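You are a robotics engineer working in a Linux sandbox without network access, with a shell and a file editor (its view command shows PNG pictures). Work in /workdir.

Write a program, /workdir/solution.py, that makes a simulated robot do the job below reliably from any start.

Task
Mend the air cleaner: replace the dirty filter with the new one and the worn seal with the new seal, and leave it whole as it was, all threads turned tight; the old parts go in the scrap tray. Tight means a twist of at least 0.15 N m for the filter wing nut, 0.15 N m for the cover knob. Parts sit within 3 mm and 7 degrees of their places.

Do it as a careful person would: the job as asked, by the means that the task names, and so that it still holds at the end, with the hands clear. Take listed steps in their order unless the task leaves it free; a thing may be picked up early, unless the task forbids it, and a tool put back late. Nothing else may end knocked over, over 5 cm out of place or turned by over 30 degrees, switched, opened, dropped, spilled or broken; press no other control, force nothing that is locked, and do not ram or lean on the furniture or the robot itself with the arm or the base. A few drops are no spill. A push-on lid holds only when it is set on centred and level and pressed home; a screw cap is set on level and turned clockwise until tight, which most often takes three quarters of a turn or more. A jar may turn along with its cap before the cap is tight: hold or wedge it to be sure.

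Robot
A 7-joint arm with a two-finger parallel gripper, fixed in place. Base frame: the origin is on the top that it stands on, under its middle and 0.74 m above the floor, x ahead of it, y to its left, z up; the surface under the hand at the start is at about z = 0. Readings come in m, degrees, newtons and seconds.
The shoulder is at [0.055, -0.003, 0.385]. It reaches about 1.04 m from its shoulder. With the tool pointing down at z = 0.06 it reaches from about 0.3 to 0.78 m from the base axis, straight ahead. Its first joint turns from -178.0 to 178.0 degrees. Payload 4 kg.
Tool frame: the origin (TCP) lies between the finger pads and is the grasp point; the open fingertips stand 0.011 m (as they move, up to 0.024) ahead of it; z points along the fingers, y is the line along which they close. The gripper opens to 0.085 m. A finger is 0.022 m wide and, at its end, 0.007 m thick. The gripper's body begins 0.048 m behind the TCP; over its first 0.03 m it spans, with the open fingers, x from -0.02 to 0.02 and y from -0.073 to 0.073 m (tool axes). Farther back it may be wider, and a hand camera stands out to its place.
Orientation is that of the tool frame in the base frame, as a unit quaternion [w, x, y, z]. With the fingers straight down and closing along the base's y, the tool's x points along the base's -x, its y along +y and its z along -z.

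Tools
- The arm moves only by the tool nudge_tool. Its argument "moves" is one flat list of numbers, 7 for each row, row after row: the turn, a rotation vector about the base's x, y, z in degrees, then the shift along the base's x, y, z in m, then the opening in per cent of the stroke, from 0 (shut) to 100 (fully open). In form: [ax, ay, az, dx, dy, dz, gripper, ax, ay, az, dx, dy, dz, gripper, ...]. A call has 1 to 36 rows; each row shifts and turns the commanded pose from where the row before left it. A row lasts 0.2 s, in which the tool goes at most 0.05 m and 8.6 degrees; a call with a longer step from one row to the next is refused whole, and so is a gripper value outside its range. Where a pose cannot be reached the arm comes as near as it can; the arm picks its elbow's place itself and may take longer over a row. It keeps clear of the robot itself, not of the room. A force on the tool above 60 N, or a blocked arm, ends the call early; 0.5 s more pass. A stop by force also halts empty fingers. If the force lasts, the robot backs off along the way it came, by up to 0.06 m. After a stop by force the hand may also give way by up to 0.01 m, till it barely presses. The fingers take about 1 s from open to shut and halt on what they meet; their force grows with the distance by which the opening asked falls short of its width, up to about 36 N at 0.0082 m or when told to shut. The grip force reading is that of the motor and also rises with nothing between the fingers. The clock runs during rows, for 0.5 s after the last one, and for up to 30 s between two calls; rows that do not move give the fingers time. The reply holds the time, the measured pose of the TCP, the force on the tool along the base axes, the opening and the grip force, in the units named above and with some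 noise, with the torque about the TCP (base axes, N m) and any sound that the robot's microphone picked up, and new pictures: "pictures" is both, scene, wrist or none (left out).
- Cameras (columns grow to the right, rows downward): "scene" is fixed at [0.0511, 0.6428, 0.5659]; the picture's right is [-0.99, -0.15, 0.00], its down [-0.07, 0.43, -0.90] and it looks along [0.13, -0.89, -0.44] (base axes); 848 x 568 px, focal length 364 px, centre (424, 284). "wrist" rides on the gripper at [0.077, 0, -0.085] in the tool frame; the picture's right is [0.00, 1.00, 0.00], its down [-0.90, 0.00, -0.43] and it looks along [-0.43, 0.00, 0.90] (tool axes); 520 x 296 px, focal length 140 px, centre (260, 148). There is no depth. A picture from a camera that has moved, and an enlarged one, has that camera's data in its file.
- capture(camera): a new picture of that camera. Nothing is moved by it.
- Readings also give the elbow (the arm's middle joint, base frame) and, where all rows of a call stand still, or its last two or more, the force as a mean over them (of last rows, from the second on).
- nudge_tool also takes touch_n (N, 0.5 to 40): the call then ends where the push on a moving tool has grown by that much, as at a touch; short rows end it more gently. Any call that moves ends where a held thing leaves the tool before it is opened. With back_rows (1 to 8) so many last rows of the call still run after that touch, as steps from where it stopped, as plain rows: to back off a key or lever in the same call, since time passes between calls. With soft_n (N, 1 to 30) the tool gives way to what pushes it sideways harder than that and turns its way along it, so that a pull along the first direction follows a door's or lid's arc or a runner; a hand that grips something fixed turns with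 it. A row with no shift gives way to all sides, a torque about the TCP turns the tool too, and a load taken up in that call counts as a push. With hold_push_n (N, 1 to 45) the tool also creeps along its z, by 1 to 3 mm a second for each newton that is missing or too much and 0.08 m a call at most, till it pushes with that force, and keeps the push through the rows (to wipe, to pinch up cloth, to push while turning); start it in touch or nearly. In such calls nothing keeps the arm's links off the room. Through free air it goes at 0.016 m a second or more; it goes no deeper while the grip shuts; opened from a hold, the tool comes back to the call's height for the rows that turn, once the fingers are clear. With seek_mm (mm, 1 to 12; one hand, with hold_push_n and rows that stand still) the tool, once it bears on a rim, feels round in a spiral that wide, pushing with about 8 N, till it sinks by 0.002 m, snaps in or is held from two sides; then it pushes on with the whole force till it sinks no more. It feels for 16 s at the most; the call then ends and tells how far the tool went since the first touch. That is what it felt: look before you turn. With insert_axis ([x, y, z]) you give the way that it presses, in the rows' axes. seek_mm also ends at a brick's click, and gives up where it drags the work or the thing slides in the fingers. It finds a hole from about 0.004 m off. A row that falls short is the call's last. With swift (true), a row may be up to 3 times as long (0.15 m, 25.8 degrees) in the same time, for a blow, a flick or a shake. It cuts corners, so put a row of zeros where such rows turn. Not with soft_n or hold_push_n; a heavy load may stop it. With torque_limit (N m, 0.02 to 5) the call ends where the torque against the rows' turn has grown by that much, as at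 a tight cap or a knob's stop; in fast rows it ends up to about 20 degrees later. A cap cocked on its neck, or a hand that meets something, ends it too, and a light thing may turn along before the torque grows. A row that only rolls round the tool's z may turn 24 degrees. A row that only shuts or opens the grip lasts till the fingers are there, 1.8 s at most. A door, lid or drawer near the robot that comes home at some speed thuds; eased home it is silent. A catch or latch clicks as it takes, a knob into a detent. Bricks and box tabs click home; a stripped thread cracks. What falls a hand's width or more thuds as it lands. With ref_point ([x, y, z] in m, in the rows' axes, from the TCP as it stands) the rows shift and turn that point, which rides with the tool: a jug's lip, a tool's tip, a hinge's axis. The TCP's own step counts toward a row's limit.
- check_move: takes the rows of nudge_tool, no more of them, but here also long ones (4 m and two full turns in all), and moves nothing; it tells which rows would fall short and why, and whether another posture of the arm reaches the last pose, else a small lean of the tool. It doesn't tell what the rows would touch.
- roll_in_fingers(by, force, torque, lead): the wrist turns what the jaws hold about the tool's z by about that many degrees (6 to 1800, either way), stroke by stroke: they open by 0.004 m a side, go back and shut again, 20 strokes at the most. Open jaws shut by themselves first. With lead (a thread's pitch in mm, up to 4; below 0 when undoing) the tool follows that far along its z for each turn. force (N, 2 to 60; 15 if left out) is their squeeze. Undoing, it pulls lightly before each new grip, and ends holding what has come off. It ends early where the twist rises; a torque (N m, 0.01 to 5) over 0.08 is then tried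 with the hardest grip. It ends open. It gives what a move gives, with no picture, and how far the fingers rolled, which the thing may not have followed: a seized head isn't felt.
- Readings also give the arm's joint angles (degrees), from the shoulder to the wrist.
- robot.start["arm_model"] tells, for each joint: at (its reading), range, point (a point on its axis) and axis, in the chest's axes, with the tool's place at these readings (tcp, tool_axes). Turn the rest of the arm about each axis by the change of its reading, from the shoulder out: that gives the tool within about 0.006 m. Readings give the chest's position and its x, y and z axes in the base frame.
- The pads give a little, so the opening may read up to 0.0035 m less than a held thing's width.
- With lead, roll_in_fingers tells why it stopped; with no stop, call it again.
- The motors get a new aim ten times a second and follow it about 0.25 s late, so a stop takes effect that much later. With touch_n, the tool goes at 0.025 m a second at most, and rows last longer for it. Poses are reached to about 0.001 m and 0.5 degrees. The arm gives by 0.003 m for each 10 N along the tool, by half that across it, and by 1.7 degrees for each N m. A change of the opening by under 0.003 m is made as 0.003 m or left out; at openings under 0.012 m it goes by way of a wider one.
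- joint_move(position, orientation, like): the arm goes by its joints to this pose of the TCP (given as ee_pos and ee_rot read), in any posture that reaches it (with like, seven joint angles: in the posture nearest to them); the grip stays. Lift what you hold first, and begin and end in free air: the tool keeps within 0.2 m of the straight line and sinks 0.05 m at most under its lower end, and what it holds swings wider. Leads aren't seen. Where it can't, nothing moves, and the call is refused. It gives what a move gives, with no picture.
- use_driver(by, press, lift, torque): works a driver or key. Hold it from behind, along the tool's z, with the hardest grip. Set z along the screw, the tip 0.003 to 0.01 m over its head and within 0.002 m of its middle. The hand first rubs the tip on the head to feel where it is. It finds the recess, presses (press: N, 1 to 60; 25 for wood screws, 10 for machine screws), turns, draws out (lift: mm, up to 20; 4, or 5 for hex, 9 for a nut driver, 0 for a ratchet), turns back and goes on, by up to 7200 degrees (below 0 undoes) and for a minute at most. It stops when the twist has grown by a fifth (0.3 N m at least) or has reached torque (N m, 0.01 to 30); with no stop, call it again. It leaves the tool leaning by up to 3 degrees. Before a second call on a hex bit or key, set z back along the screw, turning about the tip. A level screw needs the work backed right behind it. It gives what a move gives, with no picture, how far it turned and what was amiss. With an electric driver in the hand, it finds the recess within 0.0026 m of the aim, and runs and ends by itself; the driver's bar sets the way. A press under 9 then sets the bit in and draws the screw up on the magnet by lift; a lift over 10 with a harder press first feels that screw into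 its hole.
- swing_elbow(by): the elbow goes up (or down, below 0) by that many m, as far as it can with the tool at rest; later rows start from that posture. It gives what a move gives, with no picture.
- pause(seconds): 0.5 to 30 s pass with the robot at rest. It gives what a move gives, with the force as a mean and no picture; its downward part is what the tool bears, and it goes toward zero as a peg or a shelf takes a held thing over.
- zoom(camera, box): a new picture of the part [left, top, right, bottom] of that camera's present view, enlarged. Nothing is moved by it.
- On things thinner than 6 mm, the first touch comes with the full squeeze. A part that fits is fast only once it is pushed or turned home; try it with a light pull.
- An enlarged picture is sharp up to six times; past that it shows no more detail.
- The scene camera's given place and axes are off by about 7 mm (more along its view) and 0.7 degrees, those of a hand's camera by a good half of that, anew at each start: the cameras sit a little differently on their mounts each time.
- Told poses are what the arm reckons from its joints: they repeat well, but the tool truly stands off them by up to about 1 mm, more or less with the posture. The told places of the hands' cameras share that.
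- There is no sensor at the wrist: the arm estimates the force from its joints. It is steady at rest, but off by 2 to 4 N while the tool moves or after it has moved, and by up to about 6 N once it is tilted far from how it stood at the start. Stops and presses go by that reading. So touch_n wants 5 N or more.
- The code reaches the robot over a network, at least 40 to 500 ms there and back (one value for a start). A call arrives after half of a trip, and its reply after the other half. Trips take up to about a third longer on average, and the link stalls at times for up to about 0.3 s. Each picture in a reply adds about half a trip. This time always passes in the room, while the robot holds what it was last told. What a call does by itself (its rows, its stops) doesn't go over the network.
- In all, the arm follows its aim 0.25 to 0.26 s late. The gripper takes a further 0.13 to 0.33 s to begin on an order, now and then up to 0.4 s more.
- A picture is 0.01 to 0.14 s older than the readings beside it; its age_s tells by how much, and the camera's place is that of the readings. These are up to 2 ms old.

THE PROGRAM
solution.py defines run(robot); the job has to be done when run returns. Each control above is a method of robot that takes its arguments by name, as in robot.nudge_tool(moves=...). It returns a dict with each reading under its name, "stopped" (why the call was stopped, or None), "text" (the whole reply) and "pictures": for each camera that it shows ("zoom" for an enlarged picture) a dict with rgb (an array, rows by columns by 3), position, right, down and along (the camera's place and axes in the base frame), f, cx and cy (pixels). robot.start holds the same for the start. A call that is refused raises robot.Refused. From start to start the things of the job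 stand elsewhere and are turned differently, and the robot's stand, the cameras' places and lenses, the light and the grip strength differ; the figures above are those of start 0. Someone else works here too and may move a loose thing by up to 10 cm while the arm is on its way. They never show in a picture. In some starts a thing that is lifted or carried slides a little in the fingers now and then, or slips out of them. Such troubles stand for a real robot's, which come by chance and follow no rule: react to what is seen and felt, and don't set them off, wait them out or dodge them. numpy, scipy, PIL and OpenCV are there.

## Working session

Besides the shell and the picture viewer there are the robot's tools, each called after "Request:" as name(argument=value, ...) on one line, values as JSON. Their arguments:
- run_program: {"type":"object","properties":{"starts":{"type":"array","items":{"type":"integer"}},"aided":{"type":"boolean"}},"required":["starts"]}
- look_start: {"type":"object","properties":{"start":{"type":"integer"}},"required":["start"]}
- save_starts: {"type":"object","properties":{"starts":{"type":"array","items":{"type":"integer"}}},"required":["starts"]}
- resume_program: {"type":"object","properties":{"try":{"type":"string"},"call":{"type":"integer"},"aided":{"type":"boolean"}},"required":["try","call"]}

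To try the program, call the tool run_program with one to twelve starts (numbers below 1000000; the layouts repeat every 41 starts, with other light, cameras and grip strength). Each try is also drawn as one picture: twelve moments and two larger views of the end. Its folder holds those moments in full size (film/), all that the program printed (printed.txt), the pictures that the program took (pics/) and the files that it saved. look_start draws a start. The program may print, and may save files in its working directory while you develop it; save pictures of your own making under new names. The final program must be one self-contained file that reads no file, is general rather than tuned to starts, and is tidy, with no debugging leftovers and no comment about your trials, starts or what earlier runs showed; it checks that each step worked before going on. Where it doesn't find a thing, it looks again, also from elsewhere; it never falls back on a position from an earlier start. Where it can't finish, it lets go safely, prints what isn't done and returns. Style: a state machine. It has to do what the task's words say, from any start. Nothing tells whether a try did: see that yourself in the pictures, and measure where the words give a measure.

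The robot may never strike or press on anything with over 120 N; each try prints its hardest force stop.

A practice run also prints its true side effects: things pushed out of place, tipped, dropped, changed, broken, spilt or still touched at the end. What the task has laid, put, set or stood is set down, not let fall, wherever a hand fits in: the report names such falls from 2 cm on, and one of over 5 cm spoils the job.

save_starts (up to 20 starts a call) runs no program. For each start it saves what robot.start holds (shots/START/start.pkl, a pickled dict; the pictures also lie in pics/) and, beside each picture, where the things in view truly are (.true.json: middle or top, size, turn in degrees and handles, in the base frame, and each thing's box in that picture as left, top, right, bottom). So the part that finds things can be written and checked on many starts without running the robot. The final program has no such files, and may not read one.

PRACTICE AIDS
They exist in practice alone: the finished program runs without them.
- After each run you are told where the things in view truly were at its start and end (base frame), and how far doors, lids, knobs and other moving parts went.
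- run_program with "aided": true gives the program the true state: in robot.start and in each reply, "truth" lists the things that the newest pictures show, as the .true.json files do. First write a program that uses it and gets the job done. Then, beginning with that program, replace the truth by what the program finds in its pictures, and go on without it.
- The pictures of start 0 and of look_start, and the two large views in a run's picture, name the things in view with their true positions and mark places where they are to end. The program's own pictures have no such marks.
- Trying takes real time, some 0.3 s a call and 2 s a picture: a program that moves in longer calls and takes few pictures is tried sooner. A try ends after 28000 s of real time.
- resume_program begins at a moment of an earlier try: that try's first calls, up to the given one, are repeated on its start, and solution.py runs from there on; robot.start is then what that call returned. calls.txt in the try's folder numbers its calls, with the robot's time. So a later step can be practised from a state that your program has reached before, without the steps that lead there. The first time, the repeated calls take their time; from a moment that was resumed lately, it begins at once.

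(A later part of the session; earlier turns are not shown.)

```bash
cd /workdir; cat src/d_bench.py src/e_arm.py
```

```text
# ---------------------------------------------------------------------------------------------
# The work place
# ---------------------------------------------------------------------------------------------

@dataclass
class Solid:
    """An upright prism from the bench to `top`: a rectangle with these half sides, grown by a radius."""
    pose: Pose
    top: float
    radius: float = 0.0
    half: tuple = (0.0, 0.0)

    def beside(self, points):
        local = abs((points - self.pose.p) @ self.pose.R)[..., :2] - self.half
        return np.linalg.norm(np.maximum(local, 0), axis=-1) + np.minimum(local.max(-1), 0) - self.radius

    def distance(self, points):
        beside, above = self.beside(points), points[..., 2] - self.top
        return np.where((beside > 0) & (above > 0), np.hypot(beside, above), np.maximum(beside, above))

    def corners(self, margin=0.0):
        (x, y), ring = self.half, circle(self.radius + margin, 0, 16)
        corners = box((-x, x), (-y, y), (0, self.top))[:, None] + ring
        return Pose(at_height(self.pose.p, 0), self.pose.R).apply(corners.reshape(-1, 3))


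ROBOT_STAND = [Solid(Pose(np.array([0.0225, 0.0425, 0])), 0.10, half=(0.1025, 0.1675)),
               Solid(Pose(SHOULDER), 0.30, 0.055), Solid(Pose(np.array([-0.05, 0.17, 0])), 0.30, 0.04)]


def arm_posture(hand):
    """The wrist and the elbow (kept up) for this tool pose, and the degrees left to a joint's limit."""
    wrist = hand.p - WRIST_TO_TCP * hand.R[:, 2]
    span = np.linalg.norm(wrist - SHOULDER)
    cosine = (span ** 2 - UPPER_ARM ** 2 - FOREARM ** 2) / (2 * UPPER_ARM * FOREARM)
    bend = math.acos(min(1.0, max(-1.0, cosine)))
    tilt = (math.atan2(apart(wrist, SHOULDER), wrist[2] - SHOULDER[2])
            - math.atan2(FOREARM * math.sin(bend), UPPER_ARM + FOREARM * math.cos(bend)))
    upper_arm = rot_z(bearing(wrist)) @ rot_y(math.degrees(tilt))
    forearm = upper_arm @ rot_y(math.degrees(bend))[:, 2]
    flex = math.acos(min(1.0, forearm @ hand.R[:, 2]))
    margin = min(145 - math.degrees(bend), 117 - math.degrees(flex), 112 - abs(bearing(wrist)),
                 (UPPER_ARM + FOREARM - span) * 600)
    return wrist, SHOULDER + UPPER_ARM * upper_arm[:, 2], margin


@functools.cache
def hand_points(width):
    """Points all over the hand, in the tool frame."""
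    return np.vstack([box(*(np.linspace(low, high, 2 + int(abs(high - low) / 0.035)) for low, high in ranges))
                      for ranges in finger_boxes(width) + WRIST_BOXES])


class Bench:
    """Where things are, and how much room they leave."""

    LEVELS = np.arange(0, 0.40, 0.01)
    TALLEST = 0.28

    def __init__(self):
        self.grid = Grid((0.25, 0), (0.9, 1.05), 0.01)
        self.stud = None
        self.tray = None
        self.stack = [WORN_SEAL, DIRTY_FILTER, NUT, COVER, KNOB]
        self.loose = {}
        self.bare = np.ones(self.grid.x.shape, np.float32)
        self.room = np.ones((len(self.LEVELS), *self.grid.x.shape))

    def solids(self, without=()):
        """The known things; `without` names parts, PAN (the whole cleaner) or Goal.TRAY to leave out."""
        found = ROBOT_STAND + [Solid(pose, pose.p[2] + part.height, part.radius)
                               for part, pose in self.loose.items() if part not in without]
        if self.stud is not None and PAN not in without:
            middle = Pose(self.stud)
            found += [Solid(middle, 0.015, PLATE_RADIUS), Solid(middle, PAN.height, PAN.radius),
                      Solid(middle, STUD_TIP, 0.008)]
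            found += [Solid(middle, part.seat + part.height, part.radius) for part in self.stack]
        if self.tray is not None and Goal.TRAY not in without:
            x, y = (TRAY_SIZE - TRAY_WALL) / 2
            for middle, half in (((x, 0), (0, y)), ((-x, 0), (0, y)), ((0, y), (x, 0)), ((0, -y), (x, 0))):
                found.append(Solid(self.tray @ Pose(at_height(middle, 0)), TRAY_HEIGHT, TRAY_WALL / 2, half))
        return found

    def tray_block(self):
        return Solid(self.tray, TRAY_HEIGHT, half=TRAY_SIZE / 2)

    def in_tray(self, point):
        return self.tray_block().beside(point) < -TRAY_WALL

    def mask(self, view, without=()):
        """Hide the known things in a view."""
        for solid in self.solids(without):
            if solid.top < view.camera.p[2] - 0.05:
                view.hide(solid.corners(0.003))
        return view

    def chart_bare(self, views):
        """Map the bare bench: all that some view shows as such."""
        seen = np.max([sample(view.bench_top(), view.project(self.grid.points())) for view in views], axis=0)
        self.bare = ndimage.binary_opening(seen > 0.6, iterations=2).astype(np.float32)

    def chart_room(self, views):
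        """Map the distance to unknown things, which fill all space that no line of sight has crossed."""
        free = np.zeros(self.room.shape, bool)
        for view in views:
            backdrop = view.bench_top()
            for solid in self.solids()[:1] + self.solids()[len(ROBOT_STAND):] + [self.tray_block()]:
                corners = np.clip(view.project(solid.corners(0.015)), -3000, 3000).astype(np.int32)
                cv2.fillConvexPoly(backdrop, cv2.convexHull(corners), 1)
            backdrop = cv2.morphologyEx(backdrop * view.clear, cv2.MORPH_OPEN, np.ones((5, 5)))
            free |= np.array([sample(backdrop, view.project(self.grid.points(z))) > 0.5 for z in self.LEVELS])
        free[self.LEVELS > self.TALLEST] = True
        filled = np.logical_and.accumulate(~ndimage.binary_opening(free, np.ones((3, 1, 1))), axis=0)
        filled &= ndimage.binary_opening(filled[2])
        self.room = (ndimage.distance_transform_edt(~filled) - ndimage.distance_transform_edt(filled)) * 0.01

    def awkwardness(self, hand, points, solids):
        """Zero for a tool pose with ample reach and room for these points of it; over 4 for a bad one."""
        wrist, elbow, margin = arm_posture(hand)
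        forearm = np.linspace(wrist, elbow, 6)[:4, None] + box(*[(-0.035, 0.035)] * 3)
        points = np.vstack([hand.apply(points), *forearm])
        cells = np.c_[points[:, 2] / 0.01, self.grid.pixels(points)[:, ::-1] - 0.5]
        unknown = ndimage.map_coordinates(self.room, cells.T, order=1, mode="nearest").min()
        known = min(solid.distance(points).min() for solid in solids)
        return (5 * max(0, 1 - margin / 12) ** 2 + 5 * max(0, 1 - known / 0.02) ** 2
                + 2 * float(np.clip(1 - unknown / 0.04, 0, 2)) ** 2)

    def spot(self, part, views, near=None, rejected=()):
        """The most likely place of a part, by its colour and the bare bench around it, and its score."""
        step = max(0.0025, part.radius / 8)
        grid = Grid((0.25, 0), (0.9, 1.05), step) if near is None else Grid(near, 0.25, step)
        support = COVER.seat if part is COVER and part in self.stack else 0.0
        score = agreed([colour_match(view, part, grid, support) for view in views])
        reach = Grid((0, 0), 0.16, 0.01).distance((0, 0)) - (PLATE_RADIUS if support or part is PAN else part.radius)
        around, _ = mean_over((reach > 0.015) & (reach < 0.05), self.bare, np.ones_like(self.bare))
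        score *= 0.4 + 0.6 * ramp(sample(around, self.grid.pixels(grid.points())), 0.2, 0.7)
        for place in rejected:
            score[grid.distance(place) < part.radius + 0.015] = -1
        place, score = grid.best(score)
        return at_height(place, support), score

    def parking(self, part, rejected=()):
        """Good places to set a part aside: near the cleaner, with room all round and out of the way."""
        cells = self.grid.points()
        room = ndimage.distance_transform_edt(self.bare) * self.grid.step
        for solid in self.solids((part,)) + [self.tray_block()]:
            room = np.minimum(room, solid.beside(cells))
        for other, pose in self.loose.items():
            if other in (NEW_SEAL, NEW_FILTER) and part is COVER:
                lane = Pose(pose.p, rot_z(bearing(pose.p))) @ Pose(np.array([-0.08, 0, 0]))
                room = np.minimum(room, Solid(lane, 0, half=(0.08, 0.02)).beside(cells))
        for place in rejected:
            room = np.minimum(room, self.grid.distance(place))
        reach = self.grid.distance(SHOULDER)
        score = (np.minimum(room - part.radius, 0.075) - 0.06 * self.grid.distance(self.stud)
                 - np.maximum(0, abs(reach - 0.47) - 0.14))
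        score[abs(np.arctan2(self.grid.y, self.grid.x - SHOULDER[0])) > math.radians(98)] = -1
        places = []
        for _ in range(4):
            places.append(self.grid.best(score)[0])
            score[self.grid.distance(places[-1]) < 0.03] = -1
        return places

    def tray_places(self, part):
        """Free places for a part in the tray; the first part leaves room for the second."""
        x, y = TRAY_SIZE / 2 - TRAY_WALL - part.radius - 0.011
        places = self.tray.apply(box(np.linspace(-x, x, 5), (-y, 0, y), (TRAY_FLOOR,)))
        others = [pose.p for other, pose in self.loose.items() if other is not part and self.in_tray(pose.p)]
        if not others:
            return [place for place in places if apart(place, self.tray.p) >= x - 0.001]
        return [place for place in places if all(apart(place, other) > 0.062 for other in others)]


# ---------------------------------------------------------------------------------------------
# Moving
# ---------------------------------------------------------------------------------------------

FAST, CARRY, GENTLE, SLOW, CREEP = 0.04, 0.02, 0.01, 0.003, 0.001    # metres a row


def turn_between(a, b):
    return Rotation.from_matrix(b.R @ a.R.T).as_rotvec(degrees=True)


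def straight(start, end):
    turn = turn_between(start, end)
    return lambda s: Pose(start.p + s * (end.p - start.p),
                          Rotation.from_rotvec(s * turn, degrees=True).as_matrix() @ start.R)


def swings(start, end, roll):
    """Ways between two tool poses on which the wrist goes round the shoulder and unwinds `roll`.

    The hand changes its heading only while it hangs straight down, which keeps the wrist from flipping.
    """
    def coordinates(pose, roll):
        wrist = pose.p - WRIST_TO_TCP * pose.R[:, 2]
        angle = bearing(wrist)
        return np.array([angle, apart(wrist, SHOULDER), pose.p[2],
                         roll + wrap(pose.yaw - angle - roll), lean_of(pose)])

    def way(first, last, s):
        angle, radius, z, turn, lean = first + s * (last - first)
        axes = tool_axes(angle + turn, lean)
        return Pose(at_height(polar(angle, radius, 0) + WRIST_TO_TCP * axes[:, 2], z), axes)

    first, last = coordinates(start, roll), coordinates(end, 0)
    knots = [first, last]
    if abs(first[3] - last[3]) > 10:
        knots[1:1] = [np.r_[(2 * near + far)[:3] / 3, near[3], 0]
                      for near, far in ((first, last), (last, first)) if abs(near[4]) > 10]
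    return [functools.partial(way, *pair) for pair in zip(knots, knots[1:])]


class Arm:
    """The robot's controls.  Rows add to the commanded pose, so that is tracked as `aim`."""

    def __init__(self, robot):
        self.robot, self.reading = robot, robot.start
        self.aim, self.opening = self.pose, STROKE
        self.lens = robot.start["pictures"]["wrist"]
        self.mount = np.zeros(6)

    @property
    def pose(self):
        w, *xyz = self.reading["ee_rot"]
        return Pose(np.array(self.reading["ee_pos"]), Rotation.from_quat([*xyz, w]).as_matrix())

    @property
    def width(self):
        return self.reading["width"]

    @property
    def twist(self):
        return self.reading["torque"][2]

    @property
    def roll(self):
        return self.reading["joint angles"][6]

    def rows(self, poses):
        """Rows through these poses, rounded so that the robot takes them as they are, and their end."""
        values, end = [], self.aim
        for pose in poses:
            turn, shift = turn_between(end, pose).round(1), (pose.p - end.p).round(4)
            values += [*turn.tolist(), *shift.tolist(), 100 * self.opening / STROKE]
            end = Pose(end.p + shift, Rotation.from_rotvec(turn, degrees=True).as_matrix() @ end.R)
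        return values, end

    def follow(self, poses, **guard):
        """One row to each pose.  True if the guard (a touch or a torque) ended the move."""
        moves, end = self.rows(poses)
        self.reading = self.robot.nudge_tool(moves=moves, **guard)
        stopped = self.reading["stopped"] or next((key for key in self.reading if "out of reach" in key), None)
        self.aim = self.pose if stopped else end
        if stopped and not (guard and "asked" in stopped):
            raise Setback(stopped)
        return bool(stopped)

    def glide(self, way, pace, **guard):
        """Follow way(0) to way(1) with a soft start and end.  True if the guard ended the move."""
        marks = [way(s) for s in np.linspace(0, 1, 13)]
        length = 12 * max(max(np.linalg.norm(b.p - a.p) / pace,
                              np.linalg.norm(turn_between(a, b)) / min(7.5, 300 * pace))
                          for a, b in zip(marks, marks[1:]))
        if length * pace < 0.0003:
            return False
        calls = math.ceil(length / 34)
        count = math.ceil(length / calls) + 2
        steps = np.minimum(3, np.minimum(np.arange(count), np.arange(count)[::-1]) + 1)
        return any(self.follow([way((call + share) / calls) for share in np.cumsum(steps) / steps.sum()], **guard)
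                   for call in range(calls))

    def go(self, target, pace, **guard):
        return self.glide(straight(self.aim, target), pace, **guard)

    def settle(self, target, pace=GENTLE):
        """Go to a pose in free air and take out what the readings show to be left."""
        self.go(target, pace)
        error = max(np.linalg.norm(self.pose.p - target.p) * 1000, np.linalg.norm(turn_between(self.pose, target)))
        if error > 0.7:
            self.aim = straight(self.aim, self.pose)(1 if error > 1.5 else 0.5)
            self.go(target, GENTLE)

    def feel(self, target, pace, force=6):
        """Go straight towards a pose.  True if something stopped the tool twice at the same place."""
        stop = None
        while self.go(target, pace if stop is None else min(pace, 0.002), touch_n=force):
            if stop is not None and np.linalg.norm(self.pose.p - stop) < 0.0012:
                return True
            stop = self.pose.p
        return False

    def let_up(self, height):
        """End a push with the fingertips, which the robot may report as a thing leaving the tool."""
        target = self.aim.moved(UP * height)
        with contextlib.suppress(Setback):
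            self.go(target, SLOW)
        self.go(target, SLOW)

    def seek(self):
        """Feel round for a hole, pressing down."""
        self.reading = self.robot.nudge_tool(moves=self.rows([self.aim] * 3)[0], hold_push_n=8, seek_mm=3,
                                             insert_axis=[0, 0, -1])
        self.aim = self.pose

    def grip(self, opening):
        self.opening = min(opening, STROKE)
        self.follow([self.aim])

    def raise_elbow(self):
        if abs(self.reading["joint angles"][2]) > 35:
            self.reading = self.robot.swing_elbow(by=0.3)

    def can_follow(self, poses):
        return "would fall short" not in self.robot.check_move(moves=self.rows(poses)[0])

    def look(self):
        return View(self.robot.capture(camera="wrist")["pictures"]["wrist"], self.mount, self.width)

    def look_from_scene(self):
        return View(self.robot.capture(camera="scene")["pictures"]["scene"])

    def close_up(self, point, half):
        """An enlarged wrist view that reaches `half` above and below a point."""
        camera = self.pose @ CAMERA_IN_TOOL
        x, y, depth = camera.inverse().apply(point) - self.mount[:3]
        size = np.array(self.lens["rgb"].shape[1::-1])
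        reach = size / size[1] * np.clip(self.lens["f"] * half / depth, 25, size[1] / 2)
        middle = np.array([self.lens["cx"], self.lens["cy"]]) + self.lens["f"] * np.array([x, y]) / depth
        middle = np.clip(middle, reach, size - reach)
        reply = self.robot.zoom(camera="wrist", box=[int(edge) for edge in (*(middle - reach), *(middle + reach))])
        return View(reply["pictures"]["zoom"], self.mount, self.width)
```

```bash
cd /workdir; sed -n 1,310p src/f_job.py
```

```text
# ---------------------------------------------------------------------------------------------
# The job
# ---------------------------------------------------------------------------------------------

class Goal(Enum):
    ASIDE = "set aside"
    TRAY = "put in the scrap tray"
    STUD = "fitted"


class State(Enum):
    SURVEY = auto()
    CHOOSE = auto()
    UNSCREW = auto()
    LIFT_OFF = auto()
    PICK_UP = auto()
    SET_DOWN = auto()
    FIT = auto()
    PRESS = auto()
    TIGHTEN = auto()
    CHECK = auto()
    RECOVER = auto()
    WITHDRAW = auto()
    DONE = auto()


STEPS = ((KNOB, Goal.ASIDE), (COVER, Goal.ASIDE), (NUT, Goal.ASIDE),
         (DIRTY_FILTER, Goal.TRAY), (WORN_SEAL, Goal.TRAY),
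         (NEW_SEAL, Goal.STUD), (NEW_FILTER, Goal.STUD), (NUT, Goal.STUD), (COVER, Goal.STUD), (KNOB, Goal.STUD))

TRIES = 6               # setbacks that one step may have
SURE = 0.45             # share of an outline that a picture has to bear out
PASSING_HEIGHT = 0.165  # nothing of the hand or its load travels lower
SURVEY_HEIGHT = 0.42
TIGHT = 0.3             # N m: the 0.15 asked for, and the error of the reading
PRESS_OPENING = 0.02


class Job:
    def __init__(self, robot):
        self.arm, self.bench = Arm(robot), Bench()
        self.steps = list(STEPS)
        self.setbacks, self.trouble = 0, None
        self.grip = None    # the tool's pose in the upright frame of the part it holds
        self.wound = 0.0    # how far the part being tightened has been turned

    @property
    def part(self):
        return self.steps[0][0]

    @property
    def goal(self):
        return self.steps[0][1]

    def run(self):
        state = State.SURVEY
        while state is not State.DONE:
            try:
                state = getattr(self, state.name.lower())()
            except (Setback, self.arm.robot.Refused) as trouble:
                self.setbacks, self.trouble = self.setbacks + 1, trouble
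                state = (State.DONE if state is State.WITHDRAW else
                         State.RECOVER if self.setbacks < TRIES else State.WITHDRAW)
        for part, goal in self.steps:
            print(f"Not done: the {part.name} is not {goal.value}.")
        print(f"Stopped by: {self.trouble}" if self.steps else "The air cleaner is mended.")

    # -- Getting about ------------------------------------------------------------------------

    def bulk(self, opening=None):
        """Points on the hand and on what it holds, in the tool frame."""
        if self.grip is None:
            return hand_points(opening or self.arm.opening)
        return np.vstack([hand_points(self.part.grip_width + 0.008), self.grip.inverse().apply(envelope(self.part))])

    def lowest(self, hand):
        """How far the hand and its load reach below the TCP."""
        return -(self.bulk() @ hand.R[2]).min()

    def route(self, target):
        """Ways up, across and down to a tool pose, at the least height that leaves ample room."""
        start, points, solids = self.arm.aim, self.bulk(), self.bench.solids()
        floor = PASSING_HEIGHT + max(self.lowest(start), self.lowest(target))
        routes = []
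        for height in floor + np.arange(0, 0.25, 0.04):
            first, last = (Pose(at_height(pose.p, max(pose.p[2], height)), pose.R) for pose in (start, target))
            across = swings(first, last, self.arm.roll)
            cost = max(self.bench.awkwardness(way(s), points, solids)
                       for way in across for s in np.linspace(0, 1, 12 // len(across) + 1))
            routes.append((cost + 4 * height, [straight(start, first), *across, straight(last, target)]))
            if cost < 0.1:
                break
        return min(routes, key=lambda route: route[0])[1]

    def travel(self, target):
        arm = self.arm
        pace = FAST if self.grip is None else CARRY
        if apart(arm.aim.p, target.p) > 0.02 or np.linalg.norm(turn_between(arm.aim, target)) > 10:
            for way in self.route(target):
                arm.glide(way, pace)
            arm.raise_elbow()
        arm.settle(target, pace)

    def easiest(self, options):
        """Of (cost, tool pose) options the cheapest that the arm can get to."""
        ranked = sorted(options, key=lambda option: option[0])
        for _, hand in ranked[:24:2]:
            if self.arm.can_follow([way(s) for way in self.route(hand) for s in np.linspace(1 / 7, 1, 7)]):
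                return hand
        raise Setback("no pose of the hand reaches the place")

    def grasps(self, part, grip, places, without, yaw=None):
        """(cost, tool pose) for each way of holding an upright part at one of these places."""
        points, solids = self.bulk(part.grip_width + 0.02), self.bench.solids(without)
        options = []
        for place in places:
            heading = bearing(place)
            turns = np.arange(-150, 151, 15) if yaw is None else \
                wrap(yaw - heading + np.arange(0, 360, part.period))
            for turn in turns:
                hand = Pose(place, rot_z(heading + turn)) @ grip
                cost = max(self.bench.awkwardness(hand.moved(UP * lift), points, solids) for lift in (0, 0.12))
                options.append((cost + (turn / 150) ** 2 + 0.1 * abs(wrap(hand.yaw - self.arm.aim.yaw)) / 180, hand))
        return options

    def best_grip(self, source, without, targets, target_without):
        """The grip that suits both taking the part from one place and leaving it at one of the others."""
        best = None
        for rank, lean in enumerate(self.part.leans):
            grip = grip_on(self.part, lean)
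            cost = 0.15 * rank + sum(
                min(cost for cost, _ in self.grasps(self.part, grip, places, left_out))
                for places, left_out in (([source], without), (targets, target_without)))
            if best is None or cost < best[0]:
                best = cost, grip
            if cost < 0.15 * (rank + 1):
                break
        return best[1]

    def peek(self, point, distance=0.0):
        """Bring the camera over a point, clear of what the hand holds."""
        points, solids, options = self.bulk(), self.bench.solids(), []
        for lean, turn in itertools.product((0, 15, 30, 45), range(-150, 151, 30)):
            axes = tool_axes(bearing(point) + turn, lean)
            height = max(PASSING_HEIGHT + self.lowest(Pose(point, axes)), distance)
            eye = axes @ (CAMERA_IN_TOOL.p + (0.012 if self.grip and self.part is COVER else -0.01, 0, 0))
            sight = tool_axes(bearing(point) + turn, 0.6 * lean)[:, 2]
            hand = Pose(point + sight * (height + eye[2] - point[2]) / sight[2] - eye, axes)
            options.append((self.bench.awkwardness(hand, points, solids) + lean / 30 + (turn / 150) ** 2, hand))
        self.travel(self.easiest(options))

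    # -- Finding things -----------------------------------------------------------------------

    def overview(self, angle, radius, lean):
        angle = np.clip(angle, -92, 92)
        self.travel(Pose(polar(angle, radius, SURVEY_HEIGHT), tool_axes(angle, lean)))
        return self.arm.look()

    def look_round(self, point):
        """Views of a point's wider surroundings from four sides, and from the scene camera."""
        angle, far = bearing(point), np.clip(apart(point, SHOULDER) + 0.05, 0.52, 0.62)
        return [self.overview(*where) for where in ((angle, 0.36, 10), (angle - 30, 0.42, 15),
                                                    (angle, far, 28), (angle + 30, 0.42, 15))]

    def sweep(self):
        """Views of the whole bench."""
        side = 1 if bearing(self.arm.pose.p) > 0 else -1
        return [self.overview(side * angle, 0.45, 18) for angle in range(90, -91, -30)]

    def calibrate(self, spot):
        """Look at the cover from four sides to learn how the wrist camera sits."""
        views, heading = [], bearing(spot)
        for turn, back, height in ((0, 0, 0.30), (0, 0.11, 0.22), (-90, 0, 0.20), (90, 0, 0.20)):
            axes = tool_axes(heading + turn)
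            self.travel(Pose(at_height(spot, height) - back * axes[:, 0], axes))
            views.append(self.arm.close_up(at_height(spot, 0.09), 0.075))
        mount, place, sure = calibrate_mount(views, spot)
        if sure < SURE:
            raise Setback("the cover does not look as it should")
        self.arm.mount, self.bench.stud = mount, at_height(place, 0)

    def chart(self, views, scene):
        """Find the new parts and the tray in these views and map the rest.  True if all were found."""
        bench = self.bench
        bench.loose, bench.tray = {}, None
        for view in views:
            view.remount(self.arm.mount)
        bench.chart_bare(views)
        scores = []
        for part in (NEW_SEAL, NEW_FILTER):
            place, score = bench.spot(part, views + [scene])
            bench.loose[part] = Pose(place)
            scores.append(score)
        bench.tray, score = tray_match([bench.mask(view) for view in views], Grid((0.25, 0), (0.9, 1.05), 0.008))
        for view in views:
            view.remount(self.arm.mount)
        bench.chart_room(views)
        return min(scores) > 0.4 and score > 0.55

    def search(self, part, near):
        """Yield ever less likely places of a part that is not where it was, looking further afield."""
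        rejected = []
        for around, look in ((near, lambda: [self.overview(bearing(near), 0.45, 15)]),
                             (None, lambda: self.look_round(near)), (None, self.sweep)):
            views = look() + [self.arm.look_from_scene()]
            for _ in range(2):
                place, score = self.bench.spot(part, views, around, rejected)
                if score > 0.3:
                    yield place
                    rejected.append(place)

    def measure_stud(self):
        """Measure where the cleaner stands, from where the hand is.  Returns the view, or None."""
        bench = self.bench
        for within in (0.02, 0.004):
            view = self.hide_load(self.arm.close_up(at_height(bench.stud, 0.06), 0.07))
            if COVER in bench.stack:
                pose, sure = measure_standing(view, COVER, at_height(bench.stud, COVER.seat), within)
            else:
                pose, sure = measure_standing(view, PAN, bench.stud, within)
            if sure < SURE:
                return None
            shift, bench.stud = apart(pose.p, bench.stud), at_height(pose.p, 0)
            if shift < 0.008:
                return view
            self.peek(bench.stud)
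        return None

    def sight_stud(self):
        """Go and see exactly where the cleaner stands, following it if it was moved."""
        shown = COVER if COVER in self.bench.stack else PAN
        last = self.bench.stud
        for place in itertools.chain([last], self.search(shown, last)):
            self.bench.stud = at_height(place, 0)
            self.peek(self.bench.stud)
            view = self.measure_stud()
            if view:
                return view
        self.bench.stud = last
        raise Setback("the air cleaner is not to be found")

    def sight_fitted(self, part):
        """The pose of the topmost part on the stud, or None if it is not there."""
        view = self.sight_stud()
        levels = part.seat + np.arange(0, (NEW_SEAL.free_run if part is WORN_SEAL else part.free_run) + 0.002, 0.003)
        pose, sure = max((measure_standing(view, part, at_height(self.bench.stud, level), 0.002) for level in levels),
                         key=lambda found: found[1])
        return pose if sure > SURE else None

    def find_fitted(self):
        pose = self.sight_fitted(self.part)
        if pose is None:
            raise Setback(f"the {self.part.name} is not to be seen on the cleaner")
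        return pose

    def sight_tray(self):
        bench = self.bench
        self.peek(bench.tray.p, 0.25)
        for attempt in range(3):
            views = [self.arm.look()] if attempt == 0 else self.look_round(bench.tray.p)
            for view in views:
                self.hide_load(bench.mask(view, (Goal.TRAY, DIRTY_FILTER, WORN_SEAL)))
            pose, score = tray_match(views, Grid(bench.tray.p, 0.25, 0.004), bench.tray.p)
            if score > 0.55 and apart(pose.p, bench.tray.p) < 0.12:
                bench.tray = pose
                return
        raise Setback("the scrap tray is not to be found")

    def hide_load(self, view):
        if self.grip is not None:
            view.hide((view.hand @ self.grip.inverse()).apply(envelope(self.part) * 1.1))
        return view

    def check_hold(self):
        """Make sure that the part is in the fingers, and note how it sits there."""
        part, expected = self.part, self.grip.inverse()
        view = self.arm.close_up(self.arm.pose.apply(expected.apply(UP * part.height * 0.7)), part.radius + 0.015)
        held, sure = measure_held(view, part, expected)
        if abs(self.arm.width - part.grip_width) > 0.009:
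            raise Setback(f"the {part.name} is not in the fingers")
        if sure > SURE:
            axes = tool_axes(0, math.degrees(math.atan2(held.R[0, 2], -held.R[2, 2])))
            self.grip = Pose(-axes @ held.p, axes)

    # -- Handling -----------------------------------------------------------------------------

    def held_at(self, place, yaw=None):
        """The tool pose that holds the part upright with its underside at this place."""
        return Pose(place, rot_z(self.arm.aim.yaw if yaw is None else yaw)) @ self.grip

    def underside(self):
        return (self.arm.pose @ self.grip.inverse()).p

    def reach_down(self, hand, clear):
        """Lower the open hand round a part, feeling its way from `clear` above the pose on."""
        self.arm.settle(hand.moved(UP * clear), CARRY)
        if self.arm.feel(hand, 0.005) and self.arm.pose.p[2] > hand.p[2] + 0.003:
            raise Setback(f"the fingers are stopped on their way round the {self.part.name}")

    def close_on(self, grip):
        self.arm.grip(self.part.squeeze)
        if abs(self.arm.width - self.part.grip_width) > 0.007:
            raise Setback(f"the fingers missed the {self.part.name}")
        self.grip = grip

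    def open_hand(self, spare=0.02):
        self.arm.grip(max(self.part.grip_width, 2 * self.part.radius * (self.part is NUT) - 0.011) + spare)
        self.grip = None
```

```bash
cd /workdir; sed -n 311,600p src/f_job.py
```

```text
    def rise(self, height=PASSING_HEIGHT):
        lift = height + self.lowest(self.arm.aim) - self.arm.aim.p[2]
        if lift > 0:
            self.arm.go(self.arm.aim.moved(UP * lift), CARRY if self.grip is None else GENTLE)

    def stroke_middle(self):
        """The heading about which the hand has most room for half turns on the stud."""
        part, stud = self.part, self.bench.stud
        points, solids = hand_points(0.05), self.bench.solids((PAN,))

        def cost(turn):
            hands = [Pose(at_height(stud, part.seat), rot_z(bearing(stud) + turn + swing)) @ grip_on(part, 0)
                     for swing in range(-90, 91, 30)]
            return max(self.bench.awkwardness(hand, points, solids) for hand in hands) + (turn / 100) ** 2

        return bearing(stud) + min(range(-60, 61, 15), key=cost)

    def take_thread(self, middle, level):
        """Grip the nut or the knob on the stud, at a heading within the strokes' range."""
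        part, grip = self.part, grip_on(self.part, 0)
        self.open_hand()
        pose = self.find_fitted()
        yaw = middle + (wrap(pose.yaw - middle, 180) if part is NUT else 90 if self.goal is Goal.STUD else -90)
        hand = Pose(at_height(self.bench.stud, level), rot_z(yaw)) @ grip
        self.travel(Pose(at_height(hand.p, PASSING_HEIGHT + 0.025), hand.R))
        self.reach_down(hand, 0.025)
        self.close_on(grip)

    def wind(self, angle, start, end, pace=15, pull=0.0, **guard):
        """Roll the hand about the stud while the part's underside goes from one height to another.

        A gripped part draws the hand towards the stud's true axis, which the next stroke then uses.
        """
        arm, bench, grip = self.arm, self.bench, self.grip or grip_on(self.part, 0)
        poses = [Pose(at_height(bench.stud, start + share * (end - start)), rot_z(arm.aim.yaw + share * angle)) @ grip
                 for share in np.linspace(0, 1, math.ceil(abs(angle) / pace) + 1)]
        if pull:
            poses += [poses[-1].moved(UP * pull * share) for share in (0.4, 0.8, 1)]
        stopped = arm.follow(poses, **guard)
        if self.grip and not stopped:
            bench.stud = bench.stud + 0.4 * at_height(arm.pose.p - arm.aim.p, 0)
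        return stopped

    def destinations(self):
        """Where the part may go next, and what need not be avoided there."""
        if self.goal is Goal.STUD:
            return [at_height(self.bench.stud, self.part.seat)], (self.part, PAN)
        if self.goal is Goal.TRAY:
            return self.bench.tray_places(self.part), (self.part,)
        return self.bench.parking(self.part), (self.part,)

    # -- The states ---------------------------------------------------------------------------

    def survey(self):
        arm, bench = self.arm, self.bench
        arm.grip(STROKE)
        arm.go(Pose(at_height(arm.aim.p, SURVEY_HEIGHT), arm.aim.R), FAST)
        views = self.sweep() if self.setbacks else [self.overview(bearing(arm.aim.p), 0.4, 12)]
        scene = arm.look_from_scene()
        views += self.look_round(bench.spot(COVER, views + [scene])[0])
        spot, score = bench.spot(COVER, views)
        if score < 0.5:
            raise Setback("the air cleaner is not to be found")
        bench.stud = at_height(spot, 0)
        self.calibrate(spot)
        if not self.chart(views, scene) and not self.chart(views + self.sweep(), arm.look_from_scene()):
            raise Setback("the new parts and the tray are not all to be found")
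        return State.CHOOSE

    def choose(self):
        if not self.steps:
            return State.WITHDRAW
        if self.part not in self.bench.stack:
            return State.PICK_UP
        if self.goal is Goal.STUD:
            return State.TIGHTEN if self.part.lead else State.CHECK if self.part is NEW_SEAL else State.PRESS
        return State.UNSCREW if self.part.lead else State.LIFT_OFF

    def unscrew(self):
        arm, part, middle = self.arm, self.part, self.stroke_middle()
        self.take_thread(middle, part.seat)
        level, stroke = part.seat, 90 - wrap(arm.aim.yaw - middle)
        for _ in range(22):
            before, rise = arm.pose.p[2], part.lead * stroke / 360
            self.wind(stroke, level, level + rise, pull=0.003)
            if arm.pose.p[2] > before + rise + 0.0018:
                return State.LIFT_OFF
            self.open_hand()
            level, stroke = level + rise, 180
            self.wind(-stroke, level, level)
            self.close_on(grip_on(part, 0))
        raise Setback(f"the {part.name} does not come off")

    def lift_off(self):
        arm, part, bench = self.arm, self.part, self.bench
        if self.grip is None:
            self.open_hand()
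            level = self.find_fitted().p[2]
            seat = at_height(bench.stud, level if self.setbacks else part.seat)
            grip = self.best_grip(seat, (PAN,), *self.destinations())
            hand = self.easiest(self.grasps(part, grip, [seat], (PAN,)))
            self.travel(Pose(at_height(hand.p, PASSING_HEIGHT + self.lowest(hand)), hand.R))
            self.reach_down(hand, part.height - part.grip_level + 0.008)
            self.close_on(grip)
        if arm.feel(self.held_at(at_height(bench.stud, self.underside()[2] + 0.012)), 0.002, 40 if part is WORN_SEAL else 8):
            raise Setback(f"the {part.name} is stuck")
        if arm.feel(self.held_at(at_height(bench.stud, PASSING_HEIGHT)), 0.005, 10):
            raise Setback(f"the {part.name} catches on the stud")
        self.check_hold()
        bench.stack.remove(part)
        return State.SET_DOWN

    def pick_up(self):
        arm, part, bench = self.arm, self.part, self.bench
        self.open_hand(0.025)
        last = bench.loose[part]
        for place in itertools.chain([last.p], self.search(part, last.p)):
            bench.loose[part] = Pose(place, last.R)
            for _ in range(3):
                pose = bench.loose[part]
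                grip = self.best_grip(pose.p, (part,), *self.destinations())
                hand = self.easiest(self.grasps(part, grip, [pose.p], (part,), pose.yaw if part is NUT else None))
                self.travel(hand.moved(UP * (part.height - part.grip_level + 0.05)))
                found, sure = measure_standing(arm.close_up(pose.p + UP * part.height / 2, part.radius + 0.03),
                                               part, pose.p, 0.025)
                if sure < SURE:
                    break
                bench.loose[part] = found
                turn = wrap(found.yaw - hand.yaw, 180) if part is NUT else 0
                if apart(found.p, pose.p) < 0.015 and abs(turn) < 25:
                    self.reach_down(Pose(found.p, rot_z(hand.yaw + turn)) @ grip,
                                    part.height - part.grip_level + 0.008)
                    self.close_on(grip)
                    arm.go(arm.aim.moved(UP * 0.02), GENTLE)
                    self.check_hold()
                    del bench.loose[part]
                    return State.FIT if self.goal is Goal.STUD else State.SET_DOWN
        bench.loose[part] = last
        raise Setback(f"the {part.name} is not to be found")

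    def free_place(self):
        """The tool pose that sets the part down on a place which has just been seen to be free."""
        bench, part, rejected = self.bench, self.part, []
        if self.goal is Goal.TRAY:
            self.sight_tray()
            return self.easiest(self.grasps(part, self.grip, *self.destinations()))
        for _ in range(5):
            place = bench.parking(part, rejected)[0]
            self.peek(place)
            view = self.hide_load(bench.mask(self.arm.look()))
            patch = Grid(place, part.radius + 0.03, 0.004)
            pixels, inside = view.project(patch.points()), patch.distance(place) < part.radius + 0.03
            if sample(view.bench_top(), pixels)[inside].sum() > 0.9 * sample(view.clear, pixels)[inside].sum():
                return self.easiest(self.grasps(part, self.grip, [place], (part,)))
            rejected.append(place)
        raise Setback(f"there is no room for the {part.name}")

    def set_down(self):
        arm, part = self.arm, self.part
        hand = self.free_place()
        place = (hand @ self.grip.inverse()).p
        self.travel(hand.moved(UP * 0.04))
        self.check_hold()
        arm.settle(self.held_at(place + UP * 0.03))
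        if not arm.feel(self.held_at(place + UP * 0.004), 0.004):
            arm.go(self.held_at(place - UP * 0.0015), CREEP, touch_n=5)
        if self.underside()[2] > place[2] + 0.005:
            raise Setback(f"something is in the way of the {part.name}")
        self.bench.loose[part] = Pose(place, rot_z(arm.aim.yaw))
        self.open_hand(0.014)
        arm.go(arm.aim.moved(UP * (part.height - part.grip_level + 0.05)), CARRY)
        return State.CHECK

    def fit(self):
        arm, part, bench = self.arm, self.part, self.bench
        self.sight_stud()
        seat = at_height(bench.stud, part.seat)
        yaw = self.stroke_middle() + 90 if part.lead else \
            self.easiest(self.grasps(part, self.grip, [seat], (PAN,))).yaw
        self.travel(self.held_at(at_height(seat, PASSING_HEIGHT), yaw))
        self.check_hold()
        arm.settle(self.held_at(at_height(seat, STUD_TIP + 0.004)))
        rest = seat + UP * part.free_run
        if not arm.feel(self.held_at(rest + UP * 0.003), SLOW) and part is not NEW_SEAL:
            arm.go(self.held_at(rest - UP * 0.003), CREEP, touch_n=5)
        if self.underside()[2] > rest[2] + 0.003 and self.setbacks and part is not NEW_SEAL:
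            arm.seek()
            arm.feel(self.held_at(at_height(self.underside(), rest[2] - 0.002)), 0.002)
        if self.underside()[2] > rest[2] + (0.008 if part is NEW_SEAL else 0.003):
            raise Setback(f"the {part.name} does not go on")
        bench.stack.append(part)
        self.wound = 0.0
        if part.lead:
            return State.TIGHTEN
        self.open_hand(0.014)
        return State.CHECK if part is NEW_SEAL else State.PRESS

    def press(self):
        """Push the filter or the cover home with the fingertips; the filter takes the seal with it, level."""
        arm, part, stud = self.arm, self.part, self.bench.stud
        self.rise()
        tips = Pose(at_height(stud, part.seat + part.height + fingertip(PRESS_OPENING)), tool_axes(self.stroke_middle()))
        self.travel(Pose(at_height(stud, PASSING_HEIGHT + self.lowest(tips)), tips.R))
        arm.grip(PRESS_OPENING)
        arm.settle(tips.moved(UP * (part.free_run + 0.005)))
        for depth in (0.003, 0.007, 0.011, 0.014)[:4 if part.free_run else 1]:
            arm.go(tips.moved(-UP * depth), CREEP)
            height = arm.pose.p[2] - tips.p[2]
            if height < 0.001:
                break
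        arm.let_up(0.02 + depth)
        if abs(height) > 0.0015:
            raise Setback(f"the {part.name} does not go home")
        return State.CHECK

    def tighten(self):
        arm, part, middle = self.arm, self.part, self.stroke_middle()
        if self.grip is None:
            self.take_thread(middle, part.seat + part.free_run / 2)
        level, thread = self.underside()[2] - 0.001, 360 * part.free_run / part.lead
        for _ in range(24):
            before = wrap(arm.aim.yaw - middle)
            end = max(part.seat, level - part.lead * (before + 90) / 360)
            pace = 15 if 0 < self.wound < thread - 360 else 7.5
            tight = (self.wind(-before - 90, level, end, pace, torque_limit=TIGHT)
                     and self.wind(-30, self.underside()[2], self.underside()[2], 2, torque_limit=TIGHT + 0.05))
            after, loaded = wrap(arm.aim.yaw - middle), arm.twist
            level, self.wound = max(part.seat, level - part.lead * (before - after) / 360), self.wound + before - after
            self.open_hand()
            if tight or abs(loaded - arm.twist) > TIGHT + 0.05:
                if self.wound < thread / 2:
                    raise Setback(f"the {part.name} binds before it is down")
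                return State.CHECK
            self.wind(180 if after < -75 else 0, level, level)
            self.close_on(grip_on(part, 0))
        raise Setback(f"the {part.name} does not get tight")

    def check(self):
        arm, part, bench = self.arm, self.part, self.bench
        if self.goal is Goal.STUD:
            self.rise()
            self.find_fitted()
        else:
            place = bench.loose[part].p
            pose, sure = measure_standing(arm.close_up(place + UP * part.height / 2, part.radius + 0.02),
                                          part, place, 0.01)
            if sure < SURE * 0.6 or (self.goal is Goal.TRAY and not bench.in_tray(pose.p)):
                raise Setback(f"the {part.name} is not where it was set down")
            bench.loose[part] = pose
        self.steps.pop(0)
        self.setbacks = 0
        return State.CHOOSE

    def recover(self):
        arm, part, bench = self.arm, self.part, self.bench
        if bench.tray is None:
            return State.SURVEY
        carried = self.grip is not None
        holding = carried and abs(arm.width - part.grip_width) < 0.009 and arm.reading["finger_force"] > 3
        if holding and part not in bench.stack:
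            bench.loose.pop(part, None)
            self.rise()
            return State.FIT if self.goal is Goal.STUD else State.SET_DOWN
        self.open_hand()
        self.rise()
        if carried and not holding:
            below = at_height(arm.pose.p, 0)
            if part in bench.stack:
                bench.stack.remove(part)
            bench.loose[part] = Pose(below)
            if apart(below, bench.stud) < 0.03 and self.sight_fitted(part):
                del bench.loose[part]
                bench.stack.append(part)
        return State.CHOOSE

    def withdraw(self):
        self.grip = None
        if self.steps:
            self.arm.grip(STROKE)
        self.rise(0.3)
        return State.DONE


def run(robot):
    Job(robot).run()
```

```bash
cd /workdir; cat dev/wrap.py; cat dev/exp.sh lg.sh; ls runs | tail -20; ls dev; nproc
```

```text
# ============================ development wrapper (not in the final program) ============================
import os, time, pickle, traceback
np.set_printoptions(precision=4, suppress=True, linewidth=220)
_LOG = open("log.txt", "w"); _S = dict(t=0, n=0, k=0, job=None, truth={})
def _log(*a):
    print("%6.1f #%d" % (_S["t"], _S["n"]), *a, file=_LOG, flush=True)
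_NAMES = {"knob": "cover knob", "cover": "air cleaner cover", "wing nut": "filter wing nut", "dirty filter": "dirty filter", "worn seal": "worn seal", "new seal": "new seal", "new filter": "new filter", "base": "air cleaner base"}
def _mm(p): return "[" + " ".join("%.1f" % (v * 1e3) for v in p) + "]"
class _Spy:
    def __init__(s, r):
        s.r = r; s.start = dict(r.start); s.Refused = r.Refused; _S["t"] = r.start.get("time", 0)
        if "wrist" not in s.start.get("pictures", {}): s.start["pictures"] = r.capture(camera="wrist")["pictures"]
    def __getattr__(s, name):
        def call(**k):
            _S["n"] += 1
            try: rep = getattr(s.r, name)(**k)
            except s.r.Refused as e:
                _S["n"] -= 0; _log("  REFUSED", name, e); raise
            _S["t"] = rep.get("time", _S["t"])
            for t in rep.get("truth", []): _S["truth"][t["name"]] = t
            if "ee_pos" in rep and name != "check_move" and name != "capture":
                w, *xyz = rep["ee_rot"]; P = Pose(np.array(rep["ee_pos"]), Rotation.from_quat([*xyz, w]).as_matrix())
                opts = {a: b for a, b in k.items() if a != "moves"}
                extra = [a[:30] for a in rep if "reach" in a]
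                _log("  .", name[:5], len(k.get("moves", [])) // 7, opts or "", _mm(P.p), "yaw %.1f lean %.1f" % (P.yaw, lean_of(P)),
                     "F", [round(f, 1) for f in rep["force"]], "T", rep["torque"][2], "w %.1f ff %.0f" % (rep["width"] * 1e3, rep["finger_force"]), "j3567", *[int(rep["joint angles"][k]) for k in (2, 4, 5, 6)],
                     (rep["stopped"] or "")[:110], *extra, rep.get("sound", ""), *[a + ":" + str(b)[:80] for a, b in rep.items() if "sound" in a or "heard" in a])
                if "seek_mm" in k or "left the tool" in (rep["stopped"] or ""): _log("   text", rep["text"][:900].replace("\n", " | "))
            elif name == "check_move" and "would fall short" in rep: _log("  . check", str(rep["would fall short"])[:160])
            return rep
        return call
def _shot(view, part, pose, text):
    im = view.rgb[..., ::-1].clip(0, 255).astype(np.uint8).copy()
    m = view.clear < .5; im[m] = im[m] // 2 + np.uint8([50, 0, 0])
    for u in view.project(pose.apply(outline(view, part, pose)[0])):
        cv2.circle(im, tuple(int(x) for x in np.clip((u - .5) * 16, -1e6, 1e6)), 12, (0, 255, 0), -1, cv2.LINE_AA, 4)
    cv2.putText(im, text, (3, 14), 0, .45, (0, 255, 255), 1, cv2.LINE_AA)
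    cv2.imwrite("m%04d_%d.jpg" % (_S["n"], _S["k"] % 10), im); _S["k"] += 1
_ms, _mh, _tm = measure_standing, measure_held, tray_match
def measure_standing(view, part, near, within):
    pose, sure = _ms(view, part, near, within)
    txt = "%s %s d%s yaw %.0f sure %.2f" % (part.name, _mm(pose.p), _mm((pose.p - near)[:2]), pose.yaw, sure)
    t = _S["truth"].get(_NAMES[part.name])
    if t and "centre" in t: txt += " TRUE %s tilt %s" % (_mm(np.array(t["centre"]) - pose.p - UP * (part.height if part is not PAN else .137) / 2), t.get("tilt"))
    _log(" M", txt); _shot(view, part, pose, "#%d " % _S["n"] + txt); return pose, sure
def measure_held(view, part, expected):
    pose, sure = _mh(view, part, expected)
    txt = "held %s d%s pitch %.1f sure %.2f" % (part.name, _mm(pose.p - expected.p), np.degrees(np.cross(expected.R[:, 2], pose.R[:, 2])[1]), sure)
    t = _S["truth"].get(_NAMES[part.name])
    if t and "centre" in t: txt += " TRUE %s tilt %s" % (_mm(view.hand.inverse().apply(np.array(t["centre"])) - expected.apply(UP * part.height / 2)), t.get("tilt"))
    _log(" M", txt); _shot(view, part, view.hand @ pose, "#%d " % _S["n"] + txt); return pose, sure
def tray_match(views, grid, last=None):
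    pose, sc = _tm(views, grid, last); _log(" M tray", _mm(pose.p), "yaw %.0f score %.2f" % (pose.yaw, sc)); return pose, sc
def _hook(cls, name, after):
    f = getattr(cls, name)
    def g(self, *a, **k):
        r = f(self, *a, **k); after(self, r, *a, **k); return r
    setattr(cls, name, g)
_hook(Bench, "spot", lambda s, r, part, *a, **k: _log(" M spot", part.name, _mm(r[0]), "%.2f" % r[1]))
_hook(Job, "calibrate", lambda s, r, *a: _log(" M mount", s.arm.mount, _mm(s.bench.stud)))
_hook(Job, "easiest", lambda s, r, o: _log(" P", _mm(r.p), "rel %.0f lean %.0f cost %.2f" % (wrap(r.yaw - bearing(r.p)), lean_of(r), min(c for c, h in o if h is r))))
def _state(name):
    f = getattr(Job, name)
    def g(self):
        _log("STATE", name, self.part.name if self.steps else ""); t0 = time.process_time()
        if name == "choose" and os.environ.get("X") is None:
            pickle.dump(dict(bench={k: v for k, v in vars(self.bench).items() if k in ("stud",)}, tray=(self.bench.tray.p, self.bench.tray.R), loose={p.name: (q.p, q.R) for p, q in self.bench.loose.items()},
                 stack=[p.name for p in self.bench.stack], mount=self.arm.mount, steps=len(self.steps), n=_S["n"], opening=self.arm.opening), open("state_%d.pkl" % _S["n"], "wb"))
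            if len(self.steps) == 10: np.savez_compressed("maps.npz", bare=self.bench.bare, room=self.bench.room.astype(np.float16))
        try: return f(self)
        except Exception as e:
            _log("SETBACK", name, type(e).__name__, str(e)[:200])
            if name != "recover": print("SETBACK t%.0f #%d" % (_S["t"], _S["n"]), name, str(e)[:110])
            if not isinstance(e, Setback): _log(traceback.format_exc())
            if _S["truth"] and self.steps and name != "recover":
                self.arm.robot.capture(camera="scene"); self.arm.robot.capture(camera="wrist"); t = _S["truth"].get(_NAMES[self.part.name], {})
                _log("   truth", t.get("centre"), t.get("tilt"), t.get("foot_top_z"), "stud", _mm(self.bench.stud))
            raise
    setattr(Job, name, g)
for _s in State:
    if _s is not State.DONE: _state(_s.name.lower())
def run(robot):
    job = Job(_Spy(robot))
    if RESUME:
        d = pickle.load(open(RESUME, "rb")); m = np.load(os.path.dirname(RESUME) + "/maps.npz"); P = {p.name: p for p, _ in STEPS}
        b = job.bench; b.stud = d["bench"]["stud"]; b.tray = Pose(*d["tray"]); b.loose = {P[n]: Pose(*v) for n, v in d["loose"].items()}
        b.stack = [P[n] for n in d["stack"]]; b.bare = m["bare"]; b.room = m["room"].astype(float); job.arm.mount = d["mount"]; job.steps = job.steps[10 - d["steps"]:]
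        job.arm.opening = d["opening"]; _S["n"] = d["n"]; Job.survey = lambda s: State.CHOOSE
    import io, contextlib
    buf = io.StringIO()
    with contextlib.redirect_stdout(buf): job.run()
    lines = buf.getvalue().splitlines(); sb = [l for l in lines if l.startswith("SETBACK")]
    print("\n".join([l[8:] for l in sb[:3]] + ([] if len(sb) <= 3 else ["... %d setbacks" % len(sb)]) + [l for l in lines if l.startswith("Not done")][:1] + lines[-1:]))
def _load(robot, path):
    job = Job(_Spy(robot))
    d = pickle.load(open(path, "rb")); m = np.load(os.path.dirname(path) + "/maps.npz"); P = {p.name: p for p, _ in STEPS}
    b = job.bench; b.stud = d["bench"]["stud"]; b.tray = Pose(*d["tray"]); b.loose = {P[n]: Pose(*v) for n, v in d["loose"].items()}
    b.stack = [P[n] for n in d["stack"]]; b.bare = m["bare"]; b.room = m["room"].astype(float); job.arm.mount = d["mount"]; job.steps = job.steps[10 - d["steps"]:]
    job.arm.opening = d["opening"]; return job
Part.__repr__ = lambda s: s.name
#!/bin/bash
# exp.sh file.py : solution.py = sources + wrapper + experiment (which defines run)
cd /workdir
cat src/a_base.py src/b_parts.py src/c_vision.py src/d_bench.py src/e_arm.py src/f_job.py dev/wrap.py > solution.py
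echo "RESUME = ''" >> solution.py
cat $1 >> solution.py
#!/bin/bash
# lg.sh run from to
awk -v a=$2 -v b=$3 '{n=substr($2,2)+0; if(n>=a && n<=b) print}' /workdir/runs/$1/log.txt | sed -e 's/stopped in row/row/; s/the force on the tool changed by as much as was asked.*/TOUCH/; s/out of reach, approached as fa/oor/; s/  */ /g; s/touch_n/tn/' | sed -e 's/ \. nudge/ n/; s/j3567/j/; s/torque_limit/tl/; s/the torque grew.*/TORQUE/' | cut -c1-170
025_start20
025_start5
025_start7
026_start20
027_start20
028_start20
029_start20
030_start20
031_start20
032_start11
033_start11
034_start11
035_start10
035_start11
035_start15
035_start2
035_start20
035_start4
035_start5
035_start7
cal0.py
cal1.py
chroma.py
exp.sh
exp1.py
lay.py
lib1.py
meas.py
mk.sh
prof.py
src_v1
t_fit.py
t_knob.py
t_sur.py
top.py
vis0.py
vis1.py
wrap.py
x_flip.py
x_press.py
x_press2.py
xlib.py
2
```

```bash
cd /workdir; grep -n "STATE\|SETBACK" runs/035_start10/log.txt | tail -22; ./lg.sh 035_start10 600 700 | tail -50
```

```text
425: 784.6 #371 STATE check new filter
436: 788.5 #375 STATE choose wing nut
437: 788.5 #375 STATE pick_up wing nut
450: 807.0 #387 STATE fit wing nut
462: 830.6 #398 STATE tighten wing nut
514: 984.2 #449 STATE check wing nut
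524: 991.4 #454 STATE choose cover
525: 991.4 #454 STATE pick_up cover
535:1006.2 #463 SETBACK pick_up Setback the fingers missed the cover
537:1006.2 #465 STATE recover cover
540:1011.1 #467 STATE choose cover
541:1011.1 #467 STATE pick_up cover
559:1035.0 #485 STATE fit cover
572:1062.6 #497 STATE press cover
580:1076.6 #504 STATE check cover
586:1080.0 #508 STATE choose knob
587:1080.0 #508 STATE pick_up knob
599:1096.3 #519 STATE fit knob
609:1113.9 #528 STATE tighten knob
654:1247.6 #572 STATE check knob
664:1257.2 #578 STATE choose 
665:1257.2 #578 STATE withdraw 
```

```bash
cd /workdir; ls runs/035_start10; cat runs/035_start10/printed.txt; ls runs/035_start10/*.json runs/035_start10/*.txt
```

```text
calls.txt
film
film.png
log.txt
m0035_0.jpg
m0035_1.jpg
m0035_2.jpg
m0035_3.jpg
m0094_4.jpg
m0101_5.jpg
m0107_6.jpg
m0113_7.jpg
m0113_8.jpg
m0122_9.jpg
m0132_0.jpg
m0138_1.jpg
m0144_2.jpg
m0152_3.jpg
m0159_4.jpg
m0164_5.jpg
m0164_6.jpg
m0164_7.jpg
m0164_8.jpg
m0164_9.jpg
m0221_0.jpg
m0229_1.jpg
m0235_2.jpg
m0241_3.jpg
m0241_4.jpg
m0251_5.jpg
m0259_6.jpg
m0265_7.jpg
m0270_0.jpg
m0270_1.jpg
m0270_2.jpg
m0270_3.jpg
m0270_4.jpg
m0270_8.jpg
m0270_9.jpg
m0279_5.jpg
m0290_6.jpg
m0297_7.jpg
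m0305_8.jpg
m0310_9.jpg
m0315_0.jpg
m0319_1.jpg
m0328_2.jpg
m0328_3.jpg
m0328_4.jpg
m0328_5.jpg
m0328_6.jpg
m0328_7.jpg
m0328_8.jpg
m0333_9.jpg
m0339_0.jpg
m0343_1.jpg
m0347_2.jpg
m0375_3.jpg
m0375_4.jpg
m0375_5.jpg
m0375_6.jpg
m0375_7.jpg
m0375_8.jpg
m0375_9.jpg
m0381_0.jpg
m0387_1.jpg
m0392_2.jpg
m0395_3.jpg
m0454_4.jpg
m0454_5.jpg
m0454_6.jpg
m0454_7.jpg
m0454_8.jpg
m0460_9.jpg
m0471_0.jpg
m0480_1.jpg
m0485_2.jpg
m0489_3.jpg
m0492_4.jpg
m0508_5.jpg
m0508_6.jpg
m0514_7.jpg
m0519_8.jpg
m0523_9.jpg
m0525_0.jpg
m0578_1.jpg
m0578_2.jpg
m0578_3.jpg
m0578_4.jpg
maps.npz
pics
printed.txt
solution.py
state_107.pkl
state_127.pkl
state_159.pkl
state_235.pkl
state_265.pkl
state_297.pkl
state_31.pkl
state_328.pkl
state_365.pkl
state_375.pkl
state_454.pkl
state_467.pkl
state_508.pkl
state_578.pkl
t280 #124 set_down stopped in row 23: the held thing left the tool; the commanded pose is now the measured one
t762 #361 press the new filter does not go home
t1006 #463 pick_up the fingers missed the cover
The air cleaner is mended.
runs/035_start10/calls.txt
runs/035_start10/log.txt
runs/035_start10/printed.txtls: cannot access 'runs/035_start10/*.json': No such file or directory
```

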